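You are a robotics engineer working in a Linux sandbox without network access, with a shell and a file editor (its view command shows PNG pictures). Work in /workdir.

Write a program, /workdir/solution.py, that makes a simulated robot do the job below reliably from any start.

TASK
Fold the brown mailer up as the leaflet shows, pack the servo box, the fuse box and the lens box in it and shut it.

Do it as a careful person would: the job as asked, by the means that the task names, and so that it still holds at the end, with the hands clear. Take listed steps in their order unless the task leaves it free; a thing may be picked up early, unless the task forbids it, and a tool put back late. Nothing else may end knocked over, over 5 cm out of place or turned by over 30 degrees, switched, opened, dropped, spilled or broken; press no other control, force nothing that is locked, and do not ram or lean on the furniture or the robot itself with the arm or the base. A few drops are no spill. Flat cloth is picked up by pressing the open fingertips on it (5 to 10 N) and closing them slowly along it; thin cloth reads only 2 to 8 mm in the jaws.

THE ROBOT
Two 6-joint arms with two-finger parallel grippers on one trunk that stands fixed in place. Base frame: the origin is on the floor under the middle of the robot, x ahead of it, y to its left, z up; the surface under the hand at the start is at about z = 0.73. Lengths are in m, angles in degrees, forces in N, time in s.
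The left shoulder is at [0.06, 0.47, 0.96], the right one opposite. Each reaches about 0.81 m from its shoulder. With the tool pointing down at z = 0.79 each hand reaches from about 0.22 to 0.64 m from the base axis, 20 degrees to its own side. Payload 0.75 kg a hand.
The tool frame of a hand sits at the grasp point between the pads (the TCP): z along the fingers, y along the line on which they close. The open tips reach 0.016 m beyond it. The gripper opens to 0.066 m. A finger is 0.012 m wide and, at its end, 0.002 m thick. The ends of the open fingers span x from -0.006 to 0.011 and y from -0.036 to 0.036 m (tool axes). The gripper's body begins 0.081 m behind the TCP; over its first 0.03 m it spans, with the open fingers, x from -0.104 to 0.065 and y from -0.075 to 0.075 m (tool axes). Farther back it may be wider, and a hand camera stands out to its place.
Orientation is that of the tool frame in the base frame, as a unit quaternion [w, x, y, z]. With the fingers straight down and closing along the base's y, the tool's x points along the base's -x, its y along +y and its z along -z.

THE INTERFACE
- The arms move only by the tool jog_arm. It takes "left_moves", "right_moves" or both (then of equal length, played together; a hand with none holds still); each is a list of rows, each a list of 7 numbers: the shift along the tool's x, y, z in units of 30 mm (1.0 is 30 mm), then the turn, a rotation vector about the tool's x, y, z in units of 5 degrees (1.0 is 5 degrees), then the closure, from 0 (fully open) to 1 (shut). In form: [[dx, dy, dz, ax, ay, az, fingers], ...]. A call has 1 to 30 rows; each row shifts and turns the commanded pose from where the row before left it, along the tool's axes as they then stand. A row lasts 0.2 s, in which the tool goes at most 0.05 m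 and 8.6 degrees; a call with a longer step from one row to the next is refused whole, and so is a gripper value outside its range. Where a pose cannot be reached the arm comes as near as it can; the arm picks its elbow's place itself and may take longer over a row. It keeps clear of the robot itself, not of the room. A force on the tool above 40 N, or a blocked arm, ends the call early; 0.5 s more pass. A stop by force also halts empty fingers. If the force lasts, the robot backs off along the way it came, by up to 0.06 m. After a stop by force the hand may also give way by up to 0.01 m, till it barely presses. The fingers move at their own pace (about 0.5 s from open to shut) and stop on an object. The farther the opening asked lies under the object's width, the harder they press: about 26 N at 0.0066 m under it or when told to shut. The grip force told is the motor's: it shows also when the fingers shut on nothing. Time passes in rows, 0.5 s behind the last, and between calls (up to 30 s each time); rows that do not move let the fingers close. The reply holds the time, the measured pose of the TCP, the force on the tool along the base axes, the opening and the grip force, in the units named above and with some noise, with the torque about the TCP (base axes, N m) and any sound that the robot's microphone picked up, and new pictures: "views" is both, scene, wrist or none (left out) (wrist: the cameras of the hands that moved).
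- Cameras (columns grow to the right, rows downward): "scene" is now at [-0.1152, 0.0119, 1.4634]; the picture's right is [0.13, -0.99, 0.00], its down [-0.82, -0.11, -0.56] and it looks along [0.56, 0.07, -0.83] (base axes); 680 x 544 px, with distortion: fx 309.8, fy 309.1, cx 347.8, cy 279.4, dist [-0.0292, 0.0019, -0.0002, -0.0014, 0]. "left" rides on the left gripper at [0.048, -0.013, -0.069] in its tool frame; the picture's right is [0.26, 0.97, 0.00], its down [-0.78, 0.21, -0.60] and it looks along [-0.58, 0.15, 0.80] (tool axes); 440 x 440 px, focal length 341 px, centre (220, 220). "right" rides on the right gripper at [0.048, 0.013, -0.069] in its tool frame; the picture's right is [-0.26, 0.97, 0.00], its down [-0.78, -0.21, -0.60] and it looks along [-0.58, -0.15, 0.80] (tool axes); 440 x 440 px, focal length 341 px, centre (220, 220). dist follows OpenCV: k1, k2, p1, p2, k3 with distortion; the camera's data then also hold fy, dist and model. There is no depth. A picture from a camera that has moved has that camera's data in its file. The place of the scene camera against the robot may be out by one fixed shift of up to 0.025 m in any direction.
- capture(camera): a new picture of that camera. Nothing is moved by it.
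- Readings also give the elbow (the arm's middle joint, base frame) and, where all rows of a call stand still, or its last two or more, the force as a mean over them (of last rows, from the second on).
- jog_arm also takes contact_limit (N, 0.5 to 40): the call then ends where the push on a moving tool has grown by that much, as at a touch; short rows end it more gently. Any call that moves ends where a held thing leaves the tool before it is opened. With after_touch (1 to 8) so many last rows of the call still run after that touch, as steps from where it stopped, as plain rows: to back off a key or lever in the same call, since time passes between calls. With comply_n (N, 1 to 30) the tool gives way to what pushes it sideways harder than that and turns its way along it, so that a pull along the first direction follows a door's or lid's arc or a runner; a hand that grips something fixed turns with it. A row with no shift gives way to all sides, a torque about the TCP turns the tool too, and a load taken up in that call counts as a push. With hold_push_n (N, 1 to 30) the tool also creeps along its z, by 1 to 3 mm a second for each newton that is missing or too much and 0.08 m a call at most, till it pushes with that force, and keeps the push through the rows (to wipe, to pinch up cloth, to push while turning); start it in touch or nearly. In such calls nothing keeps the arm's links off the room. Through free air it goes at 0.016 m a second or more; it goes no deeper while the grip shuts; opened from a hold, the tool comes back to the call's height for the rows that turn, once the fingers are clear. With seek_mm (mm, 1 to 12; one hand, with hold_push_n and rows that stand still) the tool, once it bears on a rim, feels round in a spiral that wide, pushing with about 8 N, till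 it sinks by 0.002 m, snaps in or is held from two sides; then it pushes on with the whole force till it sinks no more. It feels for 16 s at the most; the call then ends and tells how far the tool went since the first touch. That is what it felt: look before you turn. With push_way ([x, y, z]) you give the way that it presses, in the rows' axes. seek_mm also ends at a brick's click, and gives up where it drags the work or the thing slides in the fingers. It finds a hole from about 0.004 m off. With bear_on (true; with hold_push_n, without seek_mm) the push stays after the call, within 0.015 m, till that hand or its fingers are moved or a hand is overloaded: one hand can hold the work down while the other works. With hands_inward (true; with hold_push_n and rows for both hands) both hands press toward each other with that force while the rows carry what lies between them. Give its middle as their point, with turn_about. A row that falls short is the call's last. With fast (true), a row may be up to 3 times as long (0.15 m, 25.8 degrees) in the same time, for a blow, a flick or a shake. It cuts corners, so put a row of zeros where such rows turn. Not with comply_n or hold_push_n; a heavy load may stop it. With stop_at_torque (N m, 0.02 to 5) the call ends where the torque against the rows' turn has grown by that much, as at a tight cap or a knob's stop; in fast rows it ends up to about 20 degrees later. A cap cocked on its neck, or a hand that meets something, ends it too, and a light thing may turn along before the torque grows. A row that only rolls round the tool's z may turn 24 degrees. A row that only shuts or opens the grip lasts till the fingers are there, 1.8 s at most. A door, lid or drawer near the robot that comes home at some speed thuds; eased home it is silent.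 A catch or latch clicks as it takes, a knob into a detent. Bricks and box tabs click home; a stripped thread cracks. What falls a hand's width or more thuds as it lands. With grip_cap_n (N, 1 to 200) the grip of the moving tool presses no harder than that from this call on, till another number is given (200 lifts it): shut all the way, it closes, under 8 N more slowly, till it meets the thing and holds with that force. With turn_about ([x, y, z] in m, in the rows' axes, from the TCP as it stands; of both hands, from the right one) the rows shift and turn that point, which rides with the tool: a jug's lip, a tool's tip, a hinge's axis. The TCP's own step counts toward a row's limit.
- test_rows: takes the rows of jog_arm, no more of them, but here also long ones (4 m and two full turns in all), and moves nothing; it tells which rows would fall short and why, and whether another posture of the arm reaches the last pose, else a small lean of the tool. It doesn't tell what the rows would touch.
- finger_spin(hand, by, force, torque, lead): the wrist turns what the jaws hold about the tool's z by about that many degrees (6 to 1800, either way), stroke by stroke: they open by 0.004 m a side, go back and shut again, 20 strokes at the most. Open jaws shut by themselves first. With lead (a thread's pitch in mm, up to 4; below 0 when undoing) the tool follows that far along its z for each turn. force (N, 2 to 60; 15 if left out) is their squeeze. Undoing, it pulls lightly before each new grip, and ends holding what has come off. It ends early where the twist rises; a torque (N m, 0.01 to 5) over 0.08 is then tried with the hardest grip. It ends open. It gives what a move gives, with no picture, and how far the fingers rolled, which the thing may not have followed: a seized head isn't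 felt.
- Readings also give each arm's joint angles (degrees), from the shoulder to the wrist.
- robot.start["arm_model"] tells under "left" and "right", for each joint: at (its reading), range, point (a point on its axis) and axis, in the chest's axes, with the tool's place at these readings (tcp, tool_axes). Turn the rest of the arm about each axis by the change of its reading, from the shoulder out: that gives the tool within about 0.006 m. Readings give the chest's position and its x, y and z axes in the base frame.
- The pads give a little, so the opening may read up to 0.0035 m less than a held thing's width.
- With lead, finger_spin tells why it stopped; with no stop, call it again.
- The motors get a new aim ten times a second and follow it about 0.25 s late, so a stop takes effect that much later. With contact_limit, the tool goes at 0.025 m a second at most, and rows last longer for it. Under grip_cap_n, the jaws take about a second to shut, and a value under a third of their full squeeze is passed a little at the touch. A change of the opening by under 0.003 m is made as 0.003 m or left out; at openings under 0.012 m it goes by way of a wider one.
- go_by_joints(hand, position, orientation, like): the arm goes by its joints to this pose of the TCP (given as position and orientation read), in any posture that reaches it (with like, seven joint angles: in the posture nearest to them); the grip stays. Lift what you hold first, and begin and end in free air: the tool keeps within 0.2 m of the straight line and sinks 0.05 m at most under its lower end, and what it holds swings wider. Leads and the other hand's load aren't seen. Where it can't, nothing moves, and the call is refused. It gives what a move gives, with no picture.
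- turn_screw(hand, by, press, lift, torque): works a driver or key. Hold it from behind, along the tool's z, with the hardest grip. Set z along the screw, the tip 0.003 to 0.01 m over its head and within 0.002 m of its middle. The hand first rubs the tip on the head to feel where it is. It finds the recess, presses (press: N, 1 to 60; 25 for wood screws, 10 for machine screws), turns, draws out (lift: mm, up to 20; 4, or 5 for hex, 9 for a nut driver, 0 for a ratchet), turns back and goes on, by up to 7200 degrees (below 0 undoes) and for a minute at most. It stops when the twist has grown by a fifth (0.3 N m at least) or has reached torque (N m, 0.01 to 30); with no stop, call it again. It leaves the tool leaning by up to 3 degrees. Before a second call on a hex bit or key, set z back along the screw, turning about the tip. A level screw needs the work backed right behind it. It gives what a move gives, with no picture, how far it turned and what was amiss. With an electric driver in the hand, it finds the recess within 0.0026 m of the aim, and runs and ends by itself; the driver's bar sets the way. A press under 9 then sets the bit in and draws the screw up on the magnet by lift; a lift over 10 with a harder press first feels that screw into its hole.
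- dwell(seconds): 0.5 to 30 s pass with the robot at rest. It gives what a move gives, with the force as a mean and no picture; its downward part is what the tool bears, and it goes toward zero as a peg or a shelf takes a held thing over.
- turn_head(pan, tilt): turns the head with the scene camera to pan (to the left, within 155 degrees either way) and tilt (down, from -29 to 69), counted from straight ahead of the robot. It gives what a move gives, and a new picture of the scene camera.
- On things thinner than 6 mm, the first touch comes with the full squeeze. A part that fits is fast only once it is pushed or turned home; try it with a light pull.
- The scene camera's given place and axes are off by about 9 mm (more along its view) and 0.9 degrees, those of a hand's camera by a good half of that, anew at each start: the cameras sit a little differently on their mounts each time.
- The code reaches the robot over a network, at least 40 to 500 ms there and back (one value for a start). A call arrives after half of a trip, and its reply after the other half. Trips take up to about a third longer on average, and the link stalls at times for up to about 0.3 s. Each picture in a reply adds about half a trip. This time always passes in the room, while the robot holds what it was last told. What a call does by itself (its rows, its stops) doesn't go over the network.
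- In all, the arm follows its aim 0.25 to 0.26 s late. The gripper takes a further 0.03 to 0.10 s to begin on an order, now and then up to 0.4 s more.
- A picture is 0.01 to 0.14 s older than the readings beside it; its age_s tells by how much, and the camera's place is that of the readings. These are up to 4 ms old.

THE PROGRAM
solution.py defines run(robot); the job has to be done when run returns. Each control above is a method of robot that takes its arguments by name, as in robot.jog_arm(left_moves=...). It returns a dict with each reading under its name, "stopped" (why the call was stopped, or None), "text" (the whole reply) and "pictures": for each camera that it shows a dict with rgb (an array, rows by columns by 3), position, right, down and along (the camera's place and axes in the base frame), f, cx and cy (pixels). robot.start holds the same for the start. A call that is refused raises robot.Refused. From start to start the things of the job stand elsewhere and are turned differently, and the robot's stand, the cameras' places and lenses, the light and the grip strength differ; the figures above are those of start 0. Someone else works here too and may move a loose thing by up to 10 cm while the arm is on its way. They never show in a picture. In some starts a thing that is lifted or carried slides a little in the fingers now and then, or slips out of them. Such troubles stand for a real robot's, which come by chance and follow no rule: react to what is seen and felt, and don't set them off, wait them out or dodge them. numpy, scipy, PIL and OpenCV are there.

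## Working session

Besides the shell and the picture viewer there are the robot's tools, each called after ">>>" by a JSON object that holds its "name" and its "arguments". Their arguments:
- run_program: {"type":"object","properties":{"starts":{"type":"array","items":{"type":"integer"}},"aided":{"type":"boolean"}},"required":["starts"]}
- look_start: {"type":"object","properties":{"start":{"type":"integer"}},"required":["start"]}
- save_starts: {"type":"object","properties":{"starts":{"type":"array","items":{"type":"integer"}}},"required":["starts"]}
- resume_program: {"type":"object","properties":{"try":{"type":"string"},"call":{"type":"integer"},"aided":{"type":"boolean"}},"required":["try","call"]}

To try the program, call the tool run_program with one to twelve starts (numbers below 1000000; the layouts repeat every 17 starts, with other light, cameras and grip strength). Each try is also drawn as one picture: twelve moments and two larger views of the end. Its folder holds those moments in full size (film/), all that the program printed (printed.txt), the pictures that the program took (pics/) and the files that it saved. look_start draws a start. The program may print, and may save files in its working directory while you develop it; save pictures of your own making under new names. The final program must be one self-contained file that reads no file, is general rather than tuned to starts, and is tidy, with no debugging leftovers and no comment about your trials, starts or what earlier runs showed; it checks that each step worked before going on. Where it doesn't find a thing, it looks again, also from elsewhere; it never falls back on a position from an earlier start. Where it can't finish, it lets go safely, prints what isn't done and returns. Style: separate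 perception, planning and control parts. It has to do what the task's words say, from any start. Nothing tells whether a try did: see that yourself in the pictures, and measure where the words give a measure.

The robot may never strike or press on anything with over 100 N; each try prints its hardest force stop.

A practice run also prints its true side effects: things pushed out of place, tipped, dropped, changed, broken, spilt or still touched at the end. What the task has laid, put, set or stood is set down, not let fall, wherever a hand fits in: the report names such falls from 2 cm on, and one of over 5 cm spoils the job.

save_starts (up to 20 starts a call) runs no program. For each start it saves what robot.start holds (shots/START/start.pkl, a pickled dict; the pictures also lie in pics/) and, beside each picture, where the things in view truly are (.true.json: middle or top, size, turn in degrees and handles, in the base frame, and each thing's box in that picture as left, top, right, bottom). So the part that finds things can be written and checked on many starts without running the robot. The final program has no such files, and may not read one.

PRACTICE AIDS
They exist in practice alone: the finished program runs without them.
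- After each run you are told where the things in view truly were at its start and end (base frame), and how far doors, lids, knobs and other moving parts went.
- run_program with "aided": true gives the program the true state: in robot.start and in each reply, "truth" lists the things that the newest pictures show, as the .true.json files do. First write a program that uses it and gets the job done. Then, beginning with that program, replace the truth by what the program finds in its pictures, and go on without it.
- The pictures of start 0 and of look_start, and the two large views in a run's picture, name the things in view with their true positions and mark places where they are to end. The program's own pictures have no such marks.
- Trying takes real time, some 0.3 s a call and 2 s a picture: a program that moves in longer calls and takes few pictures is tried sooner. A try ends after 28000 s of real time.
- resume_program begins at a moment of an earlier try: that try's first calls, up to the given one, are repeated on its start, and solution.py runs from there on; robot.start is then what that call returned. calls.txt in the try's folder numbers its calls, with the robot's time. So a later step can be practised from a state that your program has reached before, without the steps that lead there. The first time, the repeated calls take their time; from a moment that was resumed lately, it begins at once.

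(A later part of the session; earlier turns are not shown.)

```bash
cd /workdir; cat src/g_poses.py; cat dev/hook.py
```

```text
def pushing_pose(belief, hinge, angle, spot, axes, grip=1.0, finger=0, panel=None, folds=None):
    """The pose whose fingers hold a hinge at an angle by bearing on a panel's outer face.

    The fingertip is near `spot` (flat u, v in mm); where the finger's flank would meet the panel first,
    the hand stands back by that much.
    """
    panel = panel or hinge
    rotation, shift = belief.frames({**(folds or {}), hinge: angle})[panel]
    pose = at_tip(rotation @ vec(*spot, 0) * MM + shift, axes, grip, finger)
    flat = (finger_cloud(pose, finger) - shift) @ rotation
    intrusion = flat[beside_panel(panel, flat) < 1.5 * MM, 2].max(initial=0)
    return pose._replace(position=pose.position - intrusion * rotation[:, 2])


def inner_normal(belief, panel, folds):
    return belief.frames(folds)[panel][0][:, 2]


def anchor_pose(belief, hand):
    """Both open fingers on a flat side wall, which keeps the blank from sliding and from turning."""
    u = np.clip(284 - belief.point(0, SIDE[hand] * 180, 0)[0] / MM, 0, 38)
    return at_tip(belief.point(u, SIDE[hand] * 153, 5), belief.axes @ attitude(hand, 32, 0, -90), grip_for(min(66, 104 - 2 * u)))


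TowHold = namedtuple("TowHold", "panel u v angles")


def towing_pose(belief, hand, hold):
    """The fingertips together on a flat panel; the hand's attitude does not follow the mailer's."""
    return at_tip(belief.point(hold.u, SIDE[hand] * hold.v, 5), attitude(hand, *hold.angles), 0.94)


def towed(pose, start, end):
    """Where a hand goes when the spot under its fingertips goes with the mailer from one place to another."""
    spot = (pose.position + pose.axes @ TIP - vec(*start[:2], 0)) * (1, 1, 0)
    return shifted(pose, vec(*(end - start)[:2], 0) + turn(Z, end[2] - start[2]) @ spot - spot)


Nip = namedtuple("Nip", "panel spot finger tilt roll gap push squeeze")
NIP_LEVEL = -2.7  # the roll at which one finger stands on the card and the other on the table


def nip_for(hand, part):
    """How a hand creases up a flat panel; `finger` is the one that stands on the card."""
    s = SIDE[hand]
    return {"inner": Nip(hand + " inner", (0, 216 * s), -s, 0, 42, 5, 15, 6),
            "wing": Nip(hand + " wing", (184, 132.4 * s), -s, -28, 33, 8, 15, 6),
            "front": Nip("front", (-115.7, -35 * s), s, -25, 40, 3.5, 19, 12)}[part]


def nip_axes(outward, nip, roll):
    closing = -nip.finger * outward
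    upright = np.array([np.cross(closing, -Z), closing, -Z]).T
    return rot(np.cross(outward, Z), roll) @ rot(closing, nip.tilt) @ upright


def tilt_rise(nip):
    """How much higher the middle of a tilted fingertip is than its lower corner."""
    return 5.75 * MM * abs(np.sin(np.radians(nip.tilt)))


def nip_pose(belief, nip, roll, opening=FULL_OPENING):
    """One finger stands on the card behind a hinge, the other at the panel's edge; a roll lifts that edge."""
    outward = belief.axes @ PANELS[nip.panel].outward
    foot = belief.point(*nip.spot, 3.3) - (FULL_OPENING - nip.gap * MM) * outward
    rise = tilt_rise(nip) + 2.5 * MM * np.sin(np.radians(roll))
    return at_tip(foot + Z * rise, nip_axes(outward, nip, roll), grip_for(opening / MM), nip.finger)


def curl_pose(belief, nip, start, angle):
    """The outer finger of the nip, turning the front wall over from the angle `start`."""
    inward = belief.axes @ X
    roll, tilt, under = (np.interp(angle, (55, 90), ends)
                         for ends in ((0, -12), (nip.tilt, -18), (59 * np.sin(np.radians(start)) - 4, 21)))
    downward, nip = rot(belief.axes @ Y, max(angle, 84 + roll)) @ inward, nip._replace(tilt=tilt)
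    point = belief.point(*nip.spot, 0, "front", {"front": angle}) + under * MM * downward
    grip = np.interp(angle, (min(start, 70), 80), (0, 0.5))
    return at_tip(point + Z * tilt_rise(nip), nip_axes(-inward, nip, roll), grip, -nip.finger)


def scoop_pose(belief, hand, v):
    """The hand leaning over, its lower finger on the table, to slide under a wing."""
    s = SIDE[hand]
    return at_tip(belief.point(184, s * v, 4.5), belief.axes @ attitude(hand, 52), 0.0, s)


def wing_hold_pose(belief, hand, back, grip=1.0):
    """The hand holding a wing while the back wall, and the lid with it, stand at an angle."""
    s, wing, along = SIDE[hand], hand + " wing", scoop_pose(belief, hand, 0).axes[:, 2]
    closing = -unit(np.cross(along, belief.axes @ rot(-Y, back) @ X))
    folds = {"back": back, wing: np.degrees(np.arctan(np.tan(np.radians(36)) * np.cos(np.radians(back))))}
    axes = np.array([np.cross(closing, along), closing, along]).T
    pose = at_tip(belief.point(184, s * 110, 1.5, wing, folds), axes, grip, s)
    hinge = belief.point(184, s * 82, 1.5, wing, folds), belief.frames(folds)[wing][0] @ PANELS[wing].axis
    return swung(pose, *hinge, np.interp(back, (50, 100), (0, -12)))


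def back_push_pose(belief, hand, angle):
    axes = belief.axes @ attitude(hand, np.interp(angle, (95, 135), (45, 20)))
    return pushing_pose(belief, "back", angle, (235, SIDE[hand] * 55), axes, panel="tuck")


def ear_push_pose(belief, hand, wall, angle):
    """Shut fingers turning an ear in; that first draws its wall upright, and then pushes it back out."""
    share, dragged = angle / 150, np.interp(angle, (0, 40, 90, 150), (belief.fold(wall), 90, 90, 68))
    if wall == "front":
        u, angles = -77, (45 - 5 * share, 3 + 10 * share, -25)
    else:
        u, angles = 85, (53 - 10 * share, -1 - 32 * share, 40)
    axes = belief.axes @ attitude(hand, *angles)
    return pushing_pose(belief, f"{hand} {wall} ear", angle, (u, SIDE[hand] * 128), axes, folds={wall: dragged})


UPRIGHT = 88  # the angle of front and back wall at which a side wall rolls freely over their ears


def front_hold_pose(belief, hand, grip):
    """The jaws astride the upright front wall."""
    point = belief.point(-100, SIDE[hand] * 42, 1.5, "front", {"front": UPRIGHT})
    return at_tip(point, belief.axes @ attitude(hand, 25, 1, -90), grip)


def ear_hold_pose(belief, hand, back, grip=1.0):
    """The jaws astride a back ear while the back wall stands at an angle."""
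    point = belief.point(86, SIDE[hand] * 127, 1.5, hand + " back ear", {"back": back, hand + " back ear": 90})
    return at_tip(point, belief.axes @ attitude(hand, 0, -30, 180), grip)


WALL_KEYS = (  # outer, top and inner fold; the finger's reach past the inner hinge; lean, pitch, spin; opening; u; push
    (0, 0, 20, 52, 44, 0, 90, 40, 0, 0),
    (0, 3, 36, 49, 44, 0, 90, 40, 0, 1),
    (0, 3, 36, 24, 44, 0, 90, 40, 0, 1),
    (16, 8, 36, 23, 48, 0, 90, 40, 0, 2),
    (45, 8, 40, 27, 34, -8, 125, 37, 4, 2),
    (90, 8, 42, 32, 16, -22, 175, 34, 8, 2),
    (68, 2, 30, 6, 18, -22, 175, 34, 8, 0),
    (90, 6, 34, 6, 14, -24, 180, 34, 8, 3),
    (91, 40, 40, 6, 8, -24, 180, 34, 8, 9),
    (91, 68, 40, 7, 3, -24, 180, 34, 8, 7),
    (91, 88, 42, 9, 0, -24, 180, 34, 8, 4),
    (90, 94, 48, 27, 0, -24, 180, 38, 8, 2),
    (90, 96, 60, 52, 0, -24, 180, 38, 8, 1))
WALL_UPRIGHT, WALL_ROLLED = 7, len(WALL_KEYS) - 1


def wall_hinges(hand):
    return [f"{hand} {part}" for part in ("outer", "top", "inner")]


def wall_pose(belief, hand, keys):
    """The finger that lifts a side wall and rolls it over its ears, and the force that it needs."""
    *angles, reach, lean, pitch, spin, opening, u, push = keys
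    folds, inner, s = dict(zip(wall_hinges(hand), angles)), hand + " inner", SIDE[hand]
    axes = belief.axes @ attitude(hand, lean, pitch, spin)
    pose = pushing_pose(belief, inner, folds[inner], (u, s * (159 + reach)), axes, grip_for(opening), s, folds=folds)
    return off_table(pose, 3 * MM), push * inner_normal(belief, inner, folds)


def over_wall_pose(belief, hand, u, v, z, opening):
    return at_tip(belief.point(u, SIDE[hand] * v, z), belief.axes @ attitude(hand, 0, -24, 180), grip_for(opening))


def wall_pinch_pose(belief, hand, opening):
    """The jaws round a rolled side wall at this opening, the outer finger at the outer wall."""
    return over_wall_pose(belief, hand, 8, 94.5 - opening / 2, 12, opening)


def inside_hold_pose(belief, hand, box):
    """Shut fingers on a packed box, which holds the mailer down."""
    spot = box.place + belief.axes @ vec(*{"left": (-6, -10), "right": (8, 8)}[hand], 0) * MM
    return at_tip(spot + Z * (BOX_HEIGHT + 2 * MM), belief.axes @ attitude(hand, 0, -29, 180))


def wall_hold_pose(belief, hand):
    """One finger on top of a side wall, the hand leaning out of the lid's way."""
    s = SIDE[hand]
    return at_tip(belief.point(0, s * 89.5, 62.3), belief.axes @ attitude(hand, 55), 0.55, -s)


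def tuck_hold_pose(belief, hand, angle, grip=1.0):
    point = belief.point(256, SIDE[hand] * 58, 1.5, "tuck", {"tuck": angle})
    return at_tip(point, belief.axes @ attitude(hand, 72, -angle, -90), grip)


def wing_pose(belief, hand, angle):
    """One finger behind the lid, the other folding a wing toward it."""
    s, opening = SIDE[hand], np.interp(angle, (0, 100, 120, 140, 160, 175), (52, 48, 41, 30, 19, 9))
    axes = belief.axes @ attitude(hand, 70, 0, -90)
    return pushing_pose(belief, hand + " wing", angle, (172, s * 120), axes, grip_for(opening), s)


def crease_pose(belief, hand, lid, tuck):
    """The fingers on the root of the tuck, drawing the lid forward."""
    share = np.clip((lid + tuck - 60) / 116, 0, 1)
    axes = belief.axes @ attitude(hand, 35 - 28 * share, -5 - 44 * share)
    return pushing_pose(belief, "tuck", tuck, (238.5, -SIDE[hand] * 30), axes, 0.94, folds={"lid": lid})


def straddle_pose(belief, hand, lid, tuck, reach=31):
    """One finger on the tuck and one on the lid, astride their crease."""
    s, opening = SIDE[hand], 2 * reach * np.cos(np.radians(tuck / 2)) + 3.3
    axes = belief.axes @ attitude(hand, 12, 90 - lid - tuck / 2, 90)
    return pushing_pose(belief, "tuck", tuck, (225.5 + reach, -s * 30), axes, grip_for(opening), -s, folds={"lid": lid})


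def lid_press_pose(belief, hand, lid, opening=52, pitch=-12):
    s, axes = SIDE[hand], belief.axes @ attitude(hand, 12, pitch, 90)
    return pushing_pose(belief, "lid", lid, (194.5, -s * 30), axes, grip_for(opening), s)

import pickle, base64, zlib, sys, time as _time, traceback
np.set_printoptions(precision=1, suppress=True, linewidth=200)
LOG = open('log.txt', 'w')
_print = print
def print(*a):
    LOG.write(' '.join(str(x) for x in a) + '\n'); LOG.flush()
def fmt(v, n=0): return ','.join(f'{x:.{n}f}' for x in v)
TRUE_NAME = {'front': 'front wall', 'back': 'back wall', 'lid': 'lid', 'tuck': 'tuck flap'}
for _s in SIDE:
    TRUE_NAME.update({_s + ' front ear': _s + ' front ear', _s + ' back ear': _s + ' back ear', _s + ' wing': _s + ' lid wing',
                      _s + ' outer': _s + ' outer wall', _s + ' top': _s + ' wall top', _s + ' inner': _s + ' inner wall'})
def short(n): return ''.join(w[0] for w in n.split())
class Dev:
    calls = 0; truth = {}; seen = set(); derived = set(); log = []; step = 0; job = None
def absorb(r):
    Dev.seen = set(); Dev.derived = set()
    for t in r.get('truth', []):
        n = t['name'].replace('brown mailer ', ''); Dev.truth[n] = t; Dev.seen.add(n)
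    m = Dev.truth.get('brown mailer')
    for w, sign in (('front', -1), ('back', 1)):
        ears = [Dev.truth[f'{s} {w} ear'] for s in SIDE if f'{s} {w} ear' in Dev.seen]
        if m and ears and w + ' wall' not in Dev.seen and Dev.truth.get(w + ' wall', {}).get('now', 0) > 30:
            a = np.mean([vec(*e['axis']) * np.sign(e['axis'][2]) for e in ears], 0); u = rot(Z, m['yaw'] + 90) @ X
            Dev.truth[w + ' wall'] = dict(Dev.truth[w + ' wall'], now=round(float(np.degrees(np.arctan2(a[2], sign * a @ u))), 1)); Dev.derived.add(w + ' wall')
def true_folds(seen=False): return {n: Dev.truth[t]['now'] for n, t in TRUE_NAME.items() if t in Dev.truth and (not seen or t in Dev.seen | Dev.derived)}
def true_text():
    m = Dev.truth.get('brown mailer')
    if not m: return ''
    return f"M{fmt(1000*vec(*m['centre'][:2]))},{wrap(m['yaw']+90, 360):.0f}" + (f",t{m['tilt']:.0f} " if m['tilt'] > 0.9 else ' ') + ' '.join(f"{short(n)}={a:.0f}" for n, a in true_folds(True).items() if abs(a) > 1.9)
SKIP = {'call', 'play', 'follow', 'move', 'go', 'view', 'act', '<lambda>', 'ensure', 'reach_fold', '<listcomp>', 'run', '<module>', 'logged_look', 'checked_ensure', 'logged_move', 'shift', 'command_by_joints', 'main', 'logged_sight'}
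def tag():
    names, f = [], sys._getframe(1)
    while f:
        if f.f_code.co_filename == tag.__code__.co_filename and f.f_code.co_name not in SKIP: names.append(f.f_code.co_name)
        f = f.f_back
    return '/'.join(names[::-1][1:][-3:])
_call = Rig.call
def call(self, name, **kw):
    r = _call(self, name, **kw); Dev.calls += 1; absorb(r)
    hands = [h for h in SIDE if h + '_moves' in kw]
    Dev.log.append(dict(n=Dev.calls, name=name, reply={k: (v if k != 'pictures' else {c: {a: b for a, b in p.items() if a != 'rgb'} for c, p in v.items()}) for k, v in r.items() if k not in ('truth',)}, truth=dict(Dev.truth), seen=set(Dev.seen), x=self.belief.x.copy(), cov=self.belief.cov.copy() if name == 'capture' else None,
                        arms={h: (self.arms[h].joints.copy(), self.arms[h].slack.copy(), self.arms[h].push.copy()) for h in hands}, tag=tag()))
    extra = [l[:110] for l in r['text'].split('\n') if not l.startswith(('time', 'left_', 'right_', 'chest', 'head pan', 'left joints allow', 'right joints allow')) and 'stops so far' not in l]
    if name == 'capture': Dev.pictures.append((kw['camera'], true_folds(True))); return r
    out = f"#{Dev.calls} {tag()}"
    for h in hands:
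        out += f" {h[0]}:{fmt(1000*self.belief.axes.T@(self.tip(h)-self.belief.origin))} e{fmt(1000*self.lag(h))} F{fmt(r[h+'_contact_force'])} w{1000*self.opening(h):.1f}/{r[h+'_finger_force']:.0f}"
    print(out, '|', true_text(), *(['!!'] + extra if extra and name == 'jog_arm' else []))
    return r
Rig.call = call
Dev.pictures = []
def true_pose(b):
    m = Dev.truth['brown mailer']; src = [vec(0, 0)]; dst = [vec(*m['centre'][:2])]
    piv = {'front': (-56.5, 0), 'back': (56.5, 0), 'left outer': (0, 93), 'right outer': (0, -93)}
    for n, p in piv.items():
        if TRUE_NAME[n] in Dev.seen: src.append(vec(*p) * MM); dst.append(vec(*Dev.truth[TRUE_NAME[n]]['pivot'][:2]))
    src, dst = np.array(src), np.array(dst); a, c = src - src.mean(0), dst - dst.mean(0); y0 = np.radians(m['yaw'] + 90)
    yaw = np.arctan2((a[:, 0] * c[:, 1] - a[:, 1] * c[:, 0]).sum() + 0.004 * np.sin(y0), (a * c).sum() + 0.004 * np.cos(y0))
    return vec(*(dst.mean(0) - turn(Z, yaw)[:2, :2] @ src.mean(0)), yaw)
_look = Skills.look
def logged_look(self, *hands, **kw):
    Dev.pictures = []; t = _time.process_time(); o = _look(self, *hands, **kw); b = self.belief
    seen = {}
    for _, folds in Dev.pictures: seen.update(folds)
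    text = ''
    if 'brown mailer' in Dev.truth:
        d = b.x[POSE] - true_pose(b); text = f"dP{fmt(1000*d[:2],1)},{np.degrees(wrap(d[2])):.1f} "
    for n in HINGES:
        true = seen.get(n); s = np.degrees(b.spread(FOLD[n]))
        if true is not None and abs(b.fold(n) - true) > 2.5:
            text += f"{short(n)}={b.fold(n):.0f}~{s:.0f}({true:.0f})! "
            if abs(b.fold(n) - true) > max(5, 3 * s):
                text += 'FALSE '
                if CHEAT: b.expect(n, true, 2)
        elif s > 3: text += f"{short(n)}={b.fold(n):.0f}~{s:.0f} "
    print(f"#{Dev.calls} LOOK {tag()} {','.join(hands)} {_time.process_time()-t:.1f}s {text}" + (f"unseen {set(('scene',)+hands)-o.seen} " if len(o.seen) <= len(hands) else '') + (f"missed {[short(m) for m in o.missed]}" if o.missed else ''))
    return o
Skills.look = logged_look
_sight = Boxes.sight_box
def logged_sight(self, hand, name, near):
    ok = _sight(self, hand, name, near); t = next((t for n, t in Dev.truth.items() if n.startswith(name)), None); text = ''
    if ok: box = self.boxes[name]; text = f"{fmt(1000*box.place[:2])},{box.yaw:.0f}"
    if t: text += f" true {fmt(1000*vec(*t['centre']))},{t['yaw']:.0f}" + (f" tilt {t['tilt']:.0f}" if t.get('tilt', 0) > 1 else '')
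    print(f"#{Dev.calls} SIGHT {tag()} {hand} {name} {ok} {text}")
    return ok
Boxes.sight_box = logged_sight
def checkpoint(job, name):
    rig = job.rig
    arms = {h: dict(a.__dict__, goal=tuple(a.goal), command=tuple(a.command)) for h, a in rig.arms.items()}
    views = {c: dict(v.__dict__, rgb=v.rgb.shape, smooth=None) for c, v in job.last_views.items()}
    extra = {k: v for k, v in job.__dict__.items() if k not in ('rig', 'belief', 'bay', 'boxes', 'last_views')}
    pickle.dump(dict(time=rig.reply['time'], calls=Dev.calls, step=Dev.step, truth=Dev.truth, belief=rig.belief.__dict__, arms=arms, clicks=rig.clicks, views=views, extra=extra,
                     bay=job.bay and tuple(job.bay), boxes={n: tuple(b) for n, b in job.boxes.items()}), open(f'state_{Dev.calls}.pkl', 'wb'))
    print(f"== {Dev.calls} t={rig.reply['time']:.0f} {name}", true_text())
class Abort(Exception): pass
Dev.tries = {}; Dev.first = 0; BUDGET = 1100; RETRIES = 2
_ensure = Skills.ensure
def checked_ensure(self, aim, done, act, *a, **kw):
    def main():
        Dev.tries[aim] = Dev.tries.get(aim, 0) + 1
        checkpoint(self, aim)
        if Dev.calls - Dev.first > BUDGET or (Dev.tries[aim] > RETRIES and not aim.startswith(('move', 'tow', 'fold the back part', 'pack'))): raise Abort(aim)
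        act()
    return _ensure(self, aim, done, main, *a, **kw)
Skills.ensure = checked_ensure
def begin(robot):
    job = Job(robot); rig = job.rig
    if STATES and robot.start['time'] > 1:
        s = pickle.loads(zlib.decompress(base64.b64decode(STATES[min(STATES, key=lambda t: abs(t - robot.start['time']))])))
        Dev.calls, Dev.truth, Dev.step, rig.clicks = s['calls'], s['truth'], s['step'], s['clicks']; rig.belief.__dict__.update(s['belief']); job.__dict__.update(s['extra'])
        for h, a in s['arms'].items(): rig.arms[h].__dict__.update(a, goal=Pose(*a['goal']), command=Pose(*a['command']))
        job.bay = s['bay'] and Bay(*s['bay']); job.boxes = {n: Box(*b) for n, b in s['boxes'].items()}
        for c, v in s['views'].items():
            job.last_views[c] = View.__new__(View); job.last_views[c].__dict__.update(v, rgb=np.zeros(v['rgb'], np.uint8))
    absorb(robot.start); Dev.first = Dev.calls
    return job
def run(robot):
    job = Dev.job = begin(robot); steps = job.steps(); result = 'DONE'
    try:
        for Dev.step in range(Dev.step, min(UPTO, len(steps))):
            checkpoint(job, 'STEP ' + steps[Dev.step][0]); steps[Dev.step][1]()
        Dev.step += 1; checkpoint(job, 'END')
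        if UPTO >= len(steps): job.let_go()
    except (Failure, Abort) as failure:
        result = f'STOPPED in {steps[min(Dev.step, len(steps) - 1)][0]}: {failure}'
    except Exception:
        print(traceback.format_exc()); result = 'CRASH'
    print('RESULT', result, f"t={job.rig.reply['time']:.0f} cpu={_time.process_time():.0f}", true_text()); _print(result)
    pickle.dump(Dev.log, open('log.pkl', 'wb'))
_move = Rig.move
def logged_move(self, paths, *a, **kw):
    if self.belief.spread(POSE)[0] < 0.02 and NEAR:
        fr = self.belief.frames(); up = [n for n in PANELS if fr[n][0][2, 2] < 0.95]; low = {}
        fine = subdivide({h: [self.goal(h)] + list(p) for h, p in paths.items()}, 0.02, 10)
        for h, path in fine.items():
            o = OTHER[h]; tree = cKDTree(body_cloud(fine[o][-1] if o in fine else self.goal(o)))
            for p in path:
                B = body_cloud(p); g = {short(n): panel_gap(fr, n, B) for n in up}
                g['table'] = B[:, 2].min() - TABLE; g['hand'] = tree.query(B[::3], distance_upper_bound=0.03)[0].min()
                g['plate'] = np.hypot(np.maximum(B[:, 0] - 0.18, 0), np.maximum(B[:, 2] - 0.83, 0)).min()
                for k, v in g.items(): low[h[0] + ':' + k] = min(low.get(h[0] + ':' + k, 1), v)
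        bad = [f'{k}={1000*v:.0f}' for k, v in low.items() if v < 0.004]
        if bad: print('   near', *bad)
    return _move(self, paths, *a, **kw)
Rig.move = logged_move
NEAR = True
CHEAT = False
```

```bash
cd /workdir; grep -nE '^(def|class|[A-Z_]+ =|[A-Z_, ]+ =)' src/a_geom.py src/b_model.py src/c_belief.py src/d_table.py src/f_plan.py src/h_layout.py | cut -d: -f3- | cut -c1-150; sed -n 1,110p src/c_belief.py
```

```text
MM = 0.001
TABLE = 0.73
PLATE_FRONT, PLATE_TOP = 0.18, 0.83  # the plate that carries the arms
X, Y, Z = np.eye(3)
DOWN = np.diag([-1.0, 1.0, -1.0])
SIDE = {"left": 1, "right": -1}
OTHER = {"left": "right", "right": "left"}
class Failure(Exception):
class NoWay(Failure):
def vec(*values):
def unit(vectors):
def turn(axis, angle):
def rot(axis, degrees):
def from_rotvec(v):
def to_rotvec(matrix):
def wrap(angle, period=2 * np.pi):
SHOULDER = {"left": vec(0.06, 0.47, 0.96), "right": vec(0.06, -0.47, 0.96)}
UPPER_ARM, UPPER_ARM_SKEW = np.hypot(0.05955, 0.3), np.arctan2(0.05955, 0.3)
FOREARM, WRIST_TO_TCP = 0.3, 0.1997
FLANGE = np.array([[0, 0, 1.0], [0, 1, 0], [-1, 0, 0]])
def chain(hand, q):
def inverse_kinematics(hand, position, axes, near):
def upright_joints(hand, position, axes):
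def read_pose(reply, hand):
def read_joints(reply, hand):
def box_corners(low, high):
def surface_points(corners, spacing):
TIP = vec(1.5, 0, 17) * MM
FULL_OPENING = 0.066
FINGER = np.vstack([box_corners((x0, y0, z), (x1, y1, z))[::2] for z, x0, x1, y0, y1 in (
HAND_BODY = [box_corners((-20, -75, -95), (22, 75, -71)), box_corners((-42, -22, -130), (32, 22, -92)),
FINGER_POINTS = surface_points(FINGER, 3 * MM)
BODY_POINTS = np.vstack([surface_points(part, 8 * MM) for part in HAND_BODY])
def both_fingers(points, opening):
def grip_for(millimetres):
def at_tip(point, axes, grip=1.0, finger=0):
def shifted(pose, by):
CARD = 3 * MM
class Panel:
def mirrored(half):
def make_panels():
PANELS = make_panels()
HINGES = list(PANELS)[1:]
def lineage(name):
def panel_frames(origin, axes, folds):
def inside_outline(outline, points):
def edge_pieces(longest=20 * MM, samples=5):
EDGE_PANELS, EDGE_POINTS = edge_pieces()
def cross_z(a, b):
def cast_rays(frames, eye, targets):
def white_balanced(image):
class View:
class Camera:
POSE = slice(0, 3)
FOLD = {name: 3 + k for k, name in enumerate(HINGES)}
ZEROS = {"left": slice(19, 25), "right": slice(25, 31)}
MOUNT = {"left": slice(31, 37), "right": slice(37, 43), "scene": slice(43, 49)}
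FOOT = {"left": slice(49, 52), "right": slice(52, 55)}
CALIBRATION, JITTER = slice(19, 55), slice(55, 61)
class Belief:
def card_mask(view):
def robot_mask(belief, view, spread=20):
def grown(mask, pixels):
class TableMap:
def match_mailer(belief, view, yaws):
def visible_edges(belief, view):
def find_steps(view, mask, edges, reach, count=4):
def best_pairing(mean, cov, rows, steps, odds, noise, width=24):
def edge_model(belief, view, edges):
def uncovered(mask, edges):
def fit_edges(prior, view, mask, begin):
def fit_mailer(belief, view):
def search_mailer(belief, view):
def trusted(fit):
def fit_in_turn(belief, views, score):
def updated(belief, views, former):
FINGER_EDGES = MM * np.array([np.linspace(a, b, 9)[2:-2] for a, b in (  # the outline of a fingertip as its camera sees it
def fit_fingers(belief, view):
def spreads_after(belief, view):
BOX_SIZE = {"servo": vec(58, 36, 18) * MM, "fuse": vec(50, 34, 18) * MM, "lens": vec(44, 36, 18) * MM}
BOX_HEIGHT = 18 * MM
def survey_bay(belief, view):
def key_colour(name, colours):
def spot_boxes(belief, view, name, bay):
def fit_box(belief, view, name, near, base=0.0, reach=28):
def attitude(hand, lean, pitch=0, spin=0):
def home(hand):
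def above(pose, back=0.06):
def swung(pose, pivot, axis, degrees):
def off_table(pose, height=4 * MM):
def between_keys(keys, at):
def finger_cloud(pose, finger=0):
def body_cloud(pose):
def distance_map(outline):
PANEL_DISTANCE = {name: distance_map(panel.outline) for name, panel in PANELS.items()}
def beside_panel(name, flat):
def panel_gap(frames, name, points):
JOINT_RANGE = np.radians([(-170, 170), (-100, 68), (22, 160), (-165, 165), (8, 122), (-170, 170)])
CLEARANCE = 14 * MM
LEAFLET_SLOPE = 0.2
def reachable_joints(hand, pose):
def arm_cloud(hand, joints, grip):
def box_cloud(box):
def room_gap(bay, points):
def panel_outlines(frames):
class Obstacles:
def joint_line(start, end, step=np.radians(6)):
def waypoints(belief, hand):
def plan_route(obstacles, start, goal, places):
CALIBRATION_VIEWS = (  # lean, pitch, spin, the point looked at (u, v), distance
WORKING_VIEWS = (
def line_of_sight(hand):
def camera_pose(hand, target, distance, axes):
def vantage_near(obstacles, target, distance, lean, pitch, spin, room=0.04):
def best_vantages(belief, obstacles, view, hinges, earlier):
def work_places(bay):
def supposed(belief, place, folds=()):
def lies_at(belief, place, distance, degrees):
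def tow_holds(belief, hand):
def tow_plan(belief, obstacles_with, place):
FLAT_WORK_ROOM = ((-30, 30, -245, 245), (150, 218, 130, 245))  # rectangles of u and v; v counts toward the lead hand
UPRIGHT_WORK_ROOM = ((-170, 62, -225, 225), (-110, 100, -172, 172), (-25, 65, -260, 260))
def lead_hand(bay):
def work_room(bay, place, rectangles):
def swept_room(belief, place):
class Zones:
def box_rim(box):
GRASPS = list(itertools.starmap(Grasp, itertools.product(SIDE, range(4), (0, 10, 18, 26, -12, -24))))
HOVER = 0.07
SLOTS = {"servo": (6, -32, 0), "fuse": (26, 25, 90), "lens": (-19, 25, 90)}  # u, v, yaw
OPEN_BOX = {"front": 90, "back": 90, **{f"{side} {part}": 90 for side in SIDE
def grasp_width(box, grasp):
def grasp_pose(box, grasp, play=18):
def way_in(box, grasp, inside):
def slot(belief, name):
def is_packed(belief, box):
def rated_grasps(box, obstacles, grasps=GRASPS):
def best_transfer(grasps, target, obstacles, inside):
def parking_plan(box, grasps, bay, obstacles, zones, later, target, packing_obstacles):
def within_bay(bay, points):

# ----------------------------------------------------------------------------
# Perception
# ----------------------------------------------------------------------------

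def white_balanced(image):
    """The image with the colour cast of its light, nearly grey parts taken out."""
    pixels = image[::4, ::4].reshape(-1, 3) + 1
    warmth = np.log(pixels[:, 0] / pixels[:, 2])
    grey = pixels[(pixels[:, 1] > 80) & (pixels.max(1) < 245) & (warmth > -0.35) & (warmth < 0.16)]
    return image / np.median(grey / grey[:, 1:2], 0) if len(grey) > 200 else image


class View:
    """A picture with the readings that belong to it."""

    def __init__(self, name, reply):
        picture = reply["pictures"][name]
        self.name, self.rgb = name, np.ascontiguousarray(picture["rgb"])
        self.focal = vec(picture["f"], picture.get("fy", picture["f"]))
        self.centre = vec(picture["cx"], picture["cy"])
        self.dist = picture.get("dist", np.zeros(5))
        self.position = vec(*picture["position"])
        self.axes = Rotation.from_matrix(np.array([picture[k] for k in ("right", "down", "along")]).T).as_matrix()
        self.joints = {hand: read_joints(reply, hand) for hand in SIDE}
        self.opening = {hand: reply[hand + "_gripper_width"] for hand in SIDE}
        if name in SIDE:
            position, axes = read_pose(reply, name)
            self.position, self.axes = axes.T @ (self.position - position), axes.T @ self.axes
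        self.smooth = white_balanced(cv2.GaussianBlur(self.rgb.astype(np.float32), (0, 0), 0.8))

    def imagined(self, joints, opening):
        """The geometry of a view that this hand's camera would have with the arms at other joint angles."""
        view = copy.copy(self)
        view.joints, view.opening = joints, opening
        return view


class Camera:
    """A view's camera at an estimated pose."""

    def __init__(self, view, position, axes):
        self.view, self.position, self.axes = view, position, axes

    def depth(self, points):
        return (points - self.position) @ self.axes[:, 2]

    def project(self, points):
        local = (points - self.position) @ self.axes
        p = local[..., :2] / np.maximum(local[..., 2:], 0.005)
        k1, k2, p1, p2 = self.view.dist[:4]
        if k1:
            p = np.clip(p, -2, 2)
            x, y, r2 = p[..., 0], p[..., 1], (p * p).sum(-1)
            p = p * (1 + k1 * r2 + k2 * r2 * r2)[..., None] + np.stack(
                [2 * p1 * x * y + p2 * (r2 + 2 * x * x), p1 * (r2 + 2 * y * y) + 2 * p2 * x * y], -1)
        return p * self.view.focal + self.view.centre

    def gradient(self, points, normals):
        """How many pixels along `normals` the points' pictures move for each metre that they move."""
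        here = self.project(points)
        return np.stack([((self.project(points + 1e-5 * d) - here) * normals).sum(-1) / 1e-5 for d in (X, Y, Z)], -1)


POSE = slice(0, 3)
FOLD = {name: 3 + k for k, name in enumerate(HINGES)}
ZEROS = {"left": slice(19, 25), "right": slice(25, 31)}
MOUNT = {"left": slice(31, 37), "right": slice(37, 43), "scene": slice(43, 49)}
FOOT = {"left": slice(49, 52), "right": slice(52, 55)}
CALIBRATION, JITTER = slice(19, 55), slice(55, 61)


class Belief:
    """Gaussian estimate of the mailer's pose and folds and of the errors in joint zeros, cameras and arm feet.

    The last six entries hold the pose error of the one picture that is being fitted.
    """

    def __init__(self):
        self.x = np.zeros(JITTER.stop)
        spread = np.full(JITTER.stop, 1e-4)
        spread[POSE] = 0.3, 0.3, 1.0
        for hand in SIDE:
            spread[ZEROS[hand]] = np.radians([1.2, 0.7, 0.7, 3.5, 2.0, 3.0])
            spread[FOOT[hand]] = 5 * MM, 5 * MM, 2 * MM
            spread[MOUNT[hand]] = [4 * MM] * 3 + [0.007] * 3
        spread[MOUNT["scene"]] = [15 * MM] * 3 + [0.012] * 3
        self.cov = np.diag(spread ** 2)
        self.jitter = np.repeat([0.5 * MM, 0.002], 3)

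    def copy(self):
        return copy.deepcopy(self)

    def reset(self, index, value, spread):
        self.x[index] = value
        self.cov[index, :] = 0
        self.cov[:, index] = 0
        self.loosen(index, spread)

    def loosen(self, index, spread):
        extra = np.zeros(len(self.x))
        extra[index] = np.square(spread)
        self.cov += np.diag(extra)

    def spread(self, index):
        return np.sqrt(np.diag(self.cov)[index])

    def expect(self, name, degrees, spread):
        self.reset(FOLD[name], np.radians(degrees), np.radians(spread))
```

```bash
cd /workdir; grep -h 'out of reach' runs/08[0-4]*/log.txt | cut -c1-400 | head; grep -n 'out of reach' runs/084_start7/log.txt | cut -c1-20; sed -n 110,135p src/c_belief.py; sed -n '/^def fit_in_turn/,/^FINGER_EDGES/p' src/c_belief.py
```

```text
#250 by_the_tuck/bend l:-82,56,112 e6,1,5 F2,-2,3 w0.0/18 | M276,12,1 b=135 l=11 lw=3 ri=21 !! left hand out of reach, approached as far as the arm can: row 18 (row 18: the arm would meet the robot's body;
While trying to fold the back part: a move was cut short (out of reach).
#273 by_the_tuck/bend l:-84,56,113 e8,1,12 F2,-1,3 w0.0/18 | M277,-2,1 b=136 l=10 lw=3 ri=21 !! left hand out of reach, approached as far as the arm can: row 13 (row 13: the arm would meet the robot's body;
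While trying to fold the back part: a move was cut short (out of reach).
#296 by_the_tuck/bend l:-85,55,112 e7,0,10 F0,-0,1 w0.0/19 | M277,-15,1 b=137 l=10 lw=3 rbe=-2 ri=21 !! left hand out of reach, approached as far as the arm can: row 11 (row 11: the arm would meet the robot's body;
While trying to fold the back part: a move was cut short (out of reach).
#260 by_the_tuck/bend l:-84,56,112 e8,1,12 F2,-1,3 w0.0/25 | M273,64,2 b=137 l=10 lw=3 rbe=-2 rt=-5 ri=10 !! left hand out of reach, approached as far as the arm can: row 11 (row 11: the arm would meet the robot's body;
While trying to fold the back part: a move was cut short (out of reach).
#283 by_the_tuck/bend l:-84,56,112 e9,1,12 F3,0,3 w0.0/24 | M270,44,2 b=137 l=10 lw=3 rbe=-2 ri=16 !! left hand out of reach, approached as far as the arm can: row 11 (row 11: the arm would meet the robot's body;
While trying to fold the back part: a move was cut short (out of reach).
212:#245 by_the_tuck
213:While trying to 
266:#301 by_the_tuck
267:While trying to 

    def knows(self, name):
        return self.spread(FOLD[name]) < np.radians(3.5)

    def doubt(self, name, spread):
        self.loosen(FOLD[name], np.radians(spread))

    def unsettle(self, slip, creep):
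        """Allows for the mailer having slipped (m) and for its raised folds having crept (degrees)."""
        self.loosen(POSE, (slip, slip, slip / 0.12))
        for name in HINGES:
            if any(self.fold(hinge) > 4 for hinge in lineage(name)):
                self.doubt(name, creep)

    def adopt(self, other):
        self.x, self.cov = other.x.copy(), other.cov.copy()

    def end_calibration(self):
        """Holds the robot's errors fixed from now on; what is left of them is put down to the single pictures."""
        self.reset(CALIBRATION, self.x[CALIBRATION], 1e-5)
        self.jitter = 1.6 * self.jitter

    @property
    def origin(self):
        return vec(self.x[0], self.x[1], TABLE)

def fit_in_turn(belief, views, score):
    """Fits several views one after another; `seen` names the cameras whose views fitted."""
    seen, missed = set(), set()
    for view in views:
        fit = fit_mailer(belief, view)
        missed |= fit.missed
        if trusted(fit):
            belief, score, seen = fit.belief, score + max(fit.merit, 0), seen | {view.name}
    return Outcome(score, belief, seen, missed)


def updated(belief, views, former):
    """The best outcome of fitting some views of one moment; the first is the scene camera's.

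    The views are tried from the belief as it is, as it would be after a knock, and with the `former` angles of folds
    that were just worked on. Where that leaves something unexplained, they are also tried with the mailer anywhere
    on the table and with the missed panels folded otherwise.
    """
    def best_with(prior, odds):
        outcomes.extend(fit_in_turn(prior, order, odds) for order in [views, views[::-1]][:len(views)])
        return max(outcomes, key=lambda outcome: outcome.score)

    outcomes, knocked = [], belief.copy()
    knocked.unsettle(8 * MM, 5)
    best_with(belief, 0)
    best = best_with(knocked, -8)
    if former:
        unchanged = knocked.copy()
        for name, angle in former.items():
            unchanged.expect(name, angle, 7)
        best = best_with(unchanged, -12)
    if "scene" not in best.seen:
        fit = search_mailer(knocked, views[0])
        if trusted(fit):
            knocked.reset(POSE, fit.belief.x[POSE], (8 * MM, 8 * MM, 0.07))
            best = best_with(knocked, -12)
    if best.missed:
        knocked.x = best.belief.x.copy()
        for name in {hinge for panel in best.missed for hinge in lineage(panel)}:
            knocked.doubt(name, 30 if name in best.missed else 6)
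        best = best_with(knocked, -14)
    return best


FINGER_EDGES = MM * np.array([np.linspace(a, b, 9)[2:-2] for a, b in (  # the outline of a fingertip as its camera sees it
```

```bash
cd /workdir; cat src/f_plan.py
```

```text
# ----------------------------------------------------------------------------
# Planning
# ----------------------------------------------------------------------------

def attitude(hand, lean, pitch=0, spin=0):
    """Tool axes in the mailer's frame, from fingers down and closing along v.

    The hand leans toward its own side and pitches toward the lid; a spin of 90 degrees
    turns its camera toward its own side.
    """
    s = SIDE[hand]
    return rot(Y, pitch) @ rot(X, -s * lean) @ rot(Z, -s * spin) @ DOWN


def home(hand):
    """Where a hand waits, out of the scene camera's way."""
    return Pose(vec(0.27, SIDE[hand] * 0.40, 0.96), DOWN, 0.0)


def above(pose, back=0.06):
    return shifted(pose, -back * pose.axes[:, 2] + Z * 0.02)


def swung(pose, pivot, axis, degrees):
    rotation = rot(axis, degrees)
    return Pose(pivot + rotation @ (pose.position - pivot), rotation @ pose.axes, pose.grip)


def off_table(pose, height=4 * MM):
    return shifted(pose, Z * max(0, TABLE + height - finger_cloud(pose)[:, 2].min()))


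def between_keys(keys, at):
    """A row between those of a table of key values; `at` counts rows."""
    return [np.interp(at, range(len(keys)), column) for column in np.transpose(keys)]


def finger_cloud(pose, finger=0):
    plus, minus = both_fingers(FINGER_POINTS, FULL_OPENING * (1 - pose.grip))
    return pose.position + {1: plus, -1: minus, 0: np.vstack([plus, minus])}[finger] @ pose.axes.T


def body_cloud(pose):
    return pose.position + BODY_POINTS @ pose.axes.T


def distance_map(outline):
    """Distance (m) from an outline on a millimetre grid, with the grid's corner."""
    corner = outline[:, :2].min(0) - 40 * MM
    cells = (outline[:, 1::-1] - corner[::-1]) / MM
    outside = np.ones(tuple(np.ceil(cells.max(0)[::-1]).astype(int) + 41), np.uint8)
    cv2.fillPoly(outside, [np.round(cells).astype(np.int32)], 0)
    return cv2.distanceTransform(outside, cv2.DIST_L2, 5) * MM, corner


PANEL_DISTANCE = {name: distance_map(panel.outline) for name, panel in PANELS.items()}


def beside_panel(name, flat):
    """How far points in flat coordinates lie beside a panel's outline (40 mm at most)."""
    distance, corner = PANEL_DISTANCE[name]
    cells = np.clip(np.round((flat[:, :2] - corner) / MM).astype(int), 0, np.array(distance.shape) - 1)
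    return distance[cells[:, 0], cells[:, 1]]


def panel_gap(frames, name, points):
    flat = (points - frames[name][1]) @ frames[name][0]
    return np.hypot(beside_panel(name, flat), flat[:, 2] - CARD / 2).min() - CARD / 2


JOINT_RANGE = np.radians([(-170, 170), (-100, 68), (22, 160), (-165, 165), (8, 122), (-170, 170)])
CLEARANCE = 14 * MM
LEAFLET_SLOPE = 0.2


def reachable_joints(hand, pose):
    q = upright_joints(hand, pose.position, pose.axes)
    return q if q is not None and np.all((q > JOINT_RANGE[:, 0]) & (q < JOINT_RANGE[:, 1])) else None


def arm_cloud(hand, joints, grip):
    """Points on the fingers, the hand and the forearm."""
    position, axes, pivots, directions = chain(hand, joints)
    pose = Pose(position, axes, grip)
    ring = 35 * MM * np.array([directions[2], -directions[2], *(s * np.cross(*directions[2:4]) for s in (1, -1))])
    forearm = (np.linspace(pivots[2], pivots[3], 16)[:, None] + ring).reshape(-1, 3)
    return np.vstack([finger_cloud(pose)[::4], body_cloud(pose), forearm])


def box_cloud(box):
    length, width, height = BOX_SIZE[box.name] / MM
    corners = box_corners((-length / 2, -width / 2, 0), (length / 2, width / 2, height))
    return box.place + surface_points(corners, 5 * MM) @ rot(Z, box.yaw).T


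def room_gap(bay, points):
    """How far points stay from the robot's plate, the leaflets and the things in the next bay.

    The bay's clearings are places where a box was seen, so that nothing else stands there.
    """
    x, y, height = (points - Z * TABLE).T

    def corner(beside, over):
        return np.hypot(np.maximum(beside, 0), np.maximum(over, 0)).min()

    to_leaflet, to_line = bay.far + LEAFLET_SLOPE * height - x, bay.left - y
    for place in bay.clearings:
        to_line[np.hypot(x - place[0], y - place[1]) < 0.08] = 0.1
    return min(corner(x - PLATE_FRONT, height + TABLE - PLATE_TOP) - 8 * MM, to_leaflet.min(),
               corner(to_leaflet - 0.06, to_line + 0.01),
               corner(to_line + 0.035, height - 0.075), corner(to_line + 0.13, height - 0.11))


def panel_outlines(frames):
    return {name: PANELS[name].outline @ rotation.T + shift for name, (rotation, shift) in frames.items()}


class Obstacles:
    """What a hand keeps clear of: the mailer, the bay's bounds, and `others`, points on boxes and the other arm.

    `load` holds points on what the hand carries, in the tool's frame.
    """

    def __init__(self, hand, frames, bay, others, load=()):
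        self.hand, self.frames, self.bay = hand, frames, bay
        self.raised = [name for name, outline in panel_outlines(frames).items() if outline[:, 2].max() > TABLE + 6 * MM]
        self.others, self.load = cKDTree(np.reshape(others, (-1, 3))), np.reshape(load, (-1, 3))

    def gap(self, joints, grip, table=True):
        position, axes = chain(self.hand, joints)[:2]
        points = np.vstack([arm_cloud(self.hand, joints, grip), position + self.load @ axes.T])
        return min(points[:, 2].min() - TABLE - CARD if table else np.inf, room_gap(self.bay, points),
                   self.others.query(points[::2], distance_upper_bound=0.06)[0].min(),
                   *(panel_gap(self.frames, name, points) for name in self.raised))

    def room_at(self, pose, table=True):
        """The gap at a pose; below zero where the arm cannot reach it."""
        joints = reachable_joints(self.hand, pose)
        return -1.0 if joints is None else self.gap(joints, pose.grip, table)


def joint_line(start, end, step=np.radians(6)):
    return np.linspace(start, end, 2 + int(np.abs(end - start).max() / step))[1:]


def waypoints(belief, hand):
    """Places beside, before and over the mailer through which a hand may travel."""
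    places = ((-10, 230, 190), (-60, 230, 120), (-50, 130, 130), (-40, 40, 130), (-60, 330, 200), (100, 260, 200),
              (130, 260, 90))
    return [belief.point(u, SIDE[hand] * v, z) for u, v, z in places] + [home(hand).position]


def plan_route(obstacles, start, goal, places):
    """Poses that lead from one pose to another through free air, by way of some of the given places."""
    hand = obstacles.hand
    ends = [upright_joints(hand, pose.position, pose.axes) for pose in (start, goal)]
    if ends[0] is None or ends[1] is None:
        raise NoWay(f"the {hand} arm cannot reach {np.round(goal.position, 3)}")
    stops = [shifted(pose, Z * lift) for pose in (start, goal) for lift in (0.025, 0.06, 0.12)]
    stops += [shifted(pose, -0.04 * pose.axes[:, 2]) for pose in (start, goal)]
    stops += [Pose(place, axes, goal.grip) for place in places for axes in (start.axes, goal.axes, DOWN)]
    nodes = ends + [q for q in (reachable_joints(hand, stop) for stop in stops) if q is not None]
    grip = min(start.grip, goal.grip)
    gaps = [min(obstacles.gap(q, grip), 1.5 * CLEARANCE) for q in nodes]
    places = [chain(hand, q)[0] for q in nodes]

    def cost(a, b):
        return 0.05 + np.linalg.norm(places[a] - places[b]) + 0.08 * np.abs(nodes[a] - nodes[b]).max()

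    def free(a, b):
        line = joint_line(nodes[a], nodes[b], np.radians(2))
        slack = 0.5 * MM * np.arange(len(line)) - MM
        needed = np.minimum(CLEARANCE, np.minimum(gaps[a] + slack, gaps[b] + slack[::-1]))
        return all(obstacles.gap(q, grip) >= need for q, need in zip(line[:-1], needed))

    queue, done = [(0.0, 0.0, [0])], {k for k in range(2, len(nodes)) if gaps[k] < CLEARANCE}
    while queue:
        _, spent, route = heapq.heappop(queue)
        last = route[-1]
        if last in done or (len(route) > 1 and not free(route[-2], last)):
            continue
        if last == 1:
            return [Pose(*chain(hand, q)[:2], goal.grip)
                    for a, b in zip(route, route[1:]) for q in joint_line(nodes[a], nodes[b])]
        done.add(last)
        for k in set(range(len(nodes))) - done:
            heapq.heappush(queue, (spent + cost(last, k) + cost(k, 1), spent + cost(last, k), route + [k]))
    raise NoWay(f"no free way for the {hand} hand")


CALIBRATION_VIEWS = (  # lean, pitch, spin, the point looked at (u, v), distance
    (15, 20, 0, (120, 30), 0.3), (35, 0, -20, (130, 60), 0.2), (5, 0, 40, (40, 70), 0.26),
    (0, 0, 90, (60, 40), 0.3), (5, -15, 150, (30, 100), 0.24), (0, -20, 100, (140, 90), 0.18))
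WORKING_VIEWS = (
    (25, 0, -90, (60, 60), 0.22), (50, 0, 0, (40, 90), 0.18), (45, 0, 90, (40, 130), 0.17),
    (5, -24, 180, (20, 70), 0.17))


def line_of_sight(hand):
    """Where a hand's camera looks, in the tool's frame."""
    return vec(-0.58, 0.15 * SIDE[hand], 0.80)


def camera_pose(hand, target, distance, axes):
    """The pose from which a hand's camera looks straight at a target."""
    return Pose(target - axes @ (vec(48, -13 * SIDE[hand], -69) * MM + distance * line_of_sight(hand)), axes, 0.0)


def vantage_near(obstacles, target, distance, lean, pitch, spin, room=0.04):
    """A free pose for looking at a target, with an attitude as near as may be to the given one, or None."""
    changes = sorted(itertools.product(range(-20, 50, 10), range(-30, 31, 10)), key=lambda change: np.hypot(*change))
    poses = (camera_pose(obstacles.hand, target, distance, attitude(obstacles.hand, lean + a, pitch + b, spin))
             for a, b in changes)
    return next((pose for pose in poses if obstacles.room_at(pose) > room), None)


def best_vantages(belief, obstacles, view, hinges, earlier):
    """Free poses for the camera of `view`, first those that would tell most about some hinges and the mailer's place.

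    They see the hinges from other sides than the `earlier` views did.
    """
    hand = view.name
    target = np.mean([belief.point(*PANELS[name].outline.mean(0) / MM, name) for name in hinges], 0)
    sights = [unit(target - belief.camera(other).position) for other in earlier]
    weights = np.zeros(len(belief.x))
    weights[POSE], weights[[FOLD[name] for name in hinges]] = (10, 10, 1), 1
    rated = []
    for *angles, distance in itertools.product((0, 25, 50), (-25, 0, 25), (-90, 0, 90, 170), (0.17, 0.26)):
        pose = camera_pose(hand, target, distance, belief.axes @ attitude(hand, *angles))
        if all(sight @ pose.axes @ line_of_sight(hand) < 0.85 for sight in sights) and obstacles.room_at(pose) > 0.03:
            joints = reachable_joints(hand, pose) - belief.x[ZEROS[hand]]
            imagined = view.imagined({**view.joints, hand: joints}, {**view.opening, hand: FULL_OPENING})
            effort = 1 + 0.08 * np.abs(joints - view.joints[hand]).max()
            rated.append((effort * spreads_after(belief, imagined) @ weights, pose))
    return [pose for _, pose in sorted(rated, key=lambda item: item[0])]
```

```bash
cd /workdir; dev/T 084_start7 245 | cut -c1-900; dev/L 084_start7 236 256 220; cat dev/ed.py
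```

```text
245 ["right hand out of reach, approached as far as the arm can: row 20 (row 20: the arm would meet the robot's body; short by 0.006 m and 0.0 degrees)", "right joints allow a turn about the tool's z of: [120.0, 0.0]"] [50.9, 32.2, 0.0, 119.2, 86.2, 18.2, 63.5] [63.8, 4.9, 0.0, 130.0, 18.2, 30.1, 50.9]
#236 measure/visit_vantage/travel r:215,-129,141 e-1,-1,-4 F-6,-3,-0 w66.1/0 | M273,-76,-1 b=38 li=20 rw=2
#238 LOOK by_the_wing/measure right 5.7s dP4.8,2.9,-0.2 li=48~2(20)! FALSE 
== 238 t=498 fold the back part M273,-76,-1 b=38 li=20 rw=2
#239 bend/approach/travel r:230,-108,138 e-17,-7,26 F-7,-2,1 w0.0/24 | M273,-76,-1 b=38 li=20 rw=2
#240 bend/approach/travel r:244,-98,113 e-2,-0,-1 F-1,0,2 w0.0/24 | M273,-76,-1 b=38 li=20 rw=2
#242 LOOK by_the_tuck/bend/approach right 0.9s dP3.8,2.7,-0.0 unseen {'right'} 
#243 by_the_tuck/bend/approach r:243,-55,50 e-3,0,-2 F-7,-3,3 w0.0/24 | M273,-76,-1 b=38 li=20 rw=2
#244 by_the_tuck/bend r:75,-54,180 e-3,1,-1 F7,3,-2 w0.0/24 | M273,-76,-1,t4 b=85 l=6 lfe=2 lo=2 li=20 rw=2
#245 by_the_tuck/bend r:-87,-55,108 e4,-0,6 F4,1,4 w0.0/24 | M273,-76,-1 b=137 l=13 li=20 rw=2 !! right hand out of reach, approached as far as the arm can: row 20 (row 20: the arm would meet the robot's body
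While trying to fold the back part: a move was cut short (out of reach).
#246 let_go/grip l:7,154,3 e-0,0,0 F-0,-5,7 w66.1/0 | M273,-76,-1 b=137 l=13 lbe=-3 li=21 rw=2
#247 let_go l:2,162,4 e-5,8,-11 F2,-4,-3 w65.8/0 | M271,-70,1 b=138 l=12 lbe=-4 li=21 rw=2
#248 let_go/back_out l:3,195,53 e-3,9,-13 F2,-4,-6 w65.8/0 | M271,-71,1,t1 b=139 l=12 lbe=-5 li=22 rw=2
#249 let_go/travel l:-15,477,209 e-1,3,-4 F4,-2,0 w65.8/0 | M272,-71,0,t1 b=138 l=12 rbe=-5 rw=2 ri=19
#250 let_go/jump | M272,-71,0,t1 b=138 l=12 rbe=-5 rw=2 ri=19
#251 let_go/grip r:-89,-54,108 e-2,2,0 F2,3,0 w9.9/0 | M273,-75,0,t2 b=138 l=11 rbe=-5 rw=2 ri=19
#252 let_go r:-90,-56,121 e-3,-0,1 F0,-1,-4 w9.9/0 | M272,-75,0,t8 b=135 l=6 rbe=-3 rw=2 ri=19
#253 let_go/back_out r:-91,-76,176 e-4,0,-1 F-1,-0,-4 w9.9/0 | M235,-78,4,t28 b=104 l=3 rw=2 ri=19
#254 let_go/travel r:-10,-325,211 e-5,2,-2 F5,3,1 w66.1/0 | M176,-84,0,t39 b=117 ri=19
#255 let_go/jump | M176,-84,0,t39 b=117 ri=19
#256 LOOK   5.5s dP101.1,10.4,-0.6 b=59~14 l=1~3 t=0~3 li=20~2(23)! rw=2~1(-1)! unseen {'scene'} missed ['li', 'rw', 'rbe', 'lw', 'ri', 't', 'lbe']
== 256 t=550 fold the back part M176,-84,0,t39 li=23
def sub(path,*pairs):
    path='/workdir/src/'+path if '/' not in path else path
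    s=open(path).read()
    for a,b in zip(pairs[::2],pairs[1::2]):
        assert s.count(a)==1,(path,s.count(a),a[:80])
        s=s.replace(a,b)
    open(path,'w').write(s)
def between(path,start,end,text):
    path='/workdir/src/'+path if '/' not in path else path
    s=open(path).read(); assert s.count(start)==1,(path,s.count(start),start); a=s.index(start); b=s.index(end,a+1) if end else len(s)
    open(path,'w').write(s[:a]+text+s[b:])
```

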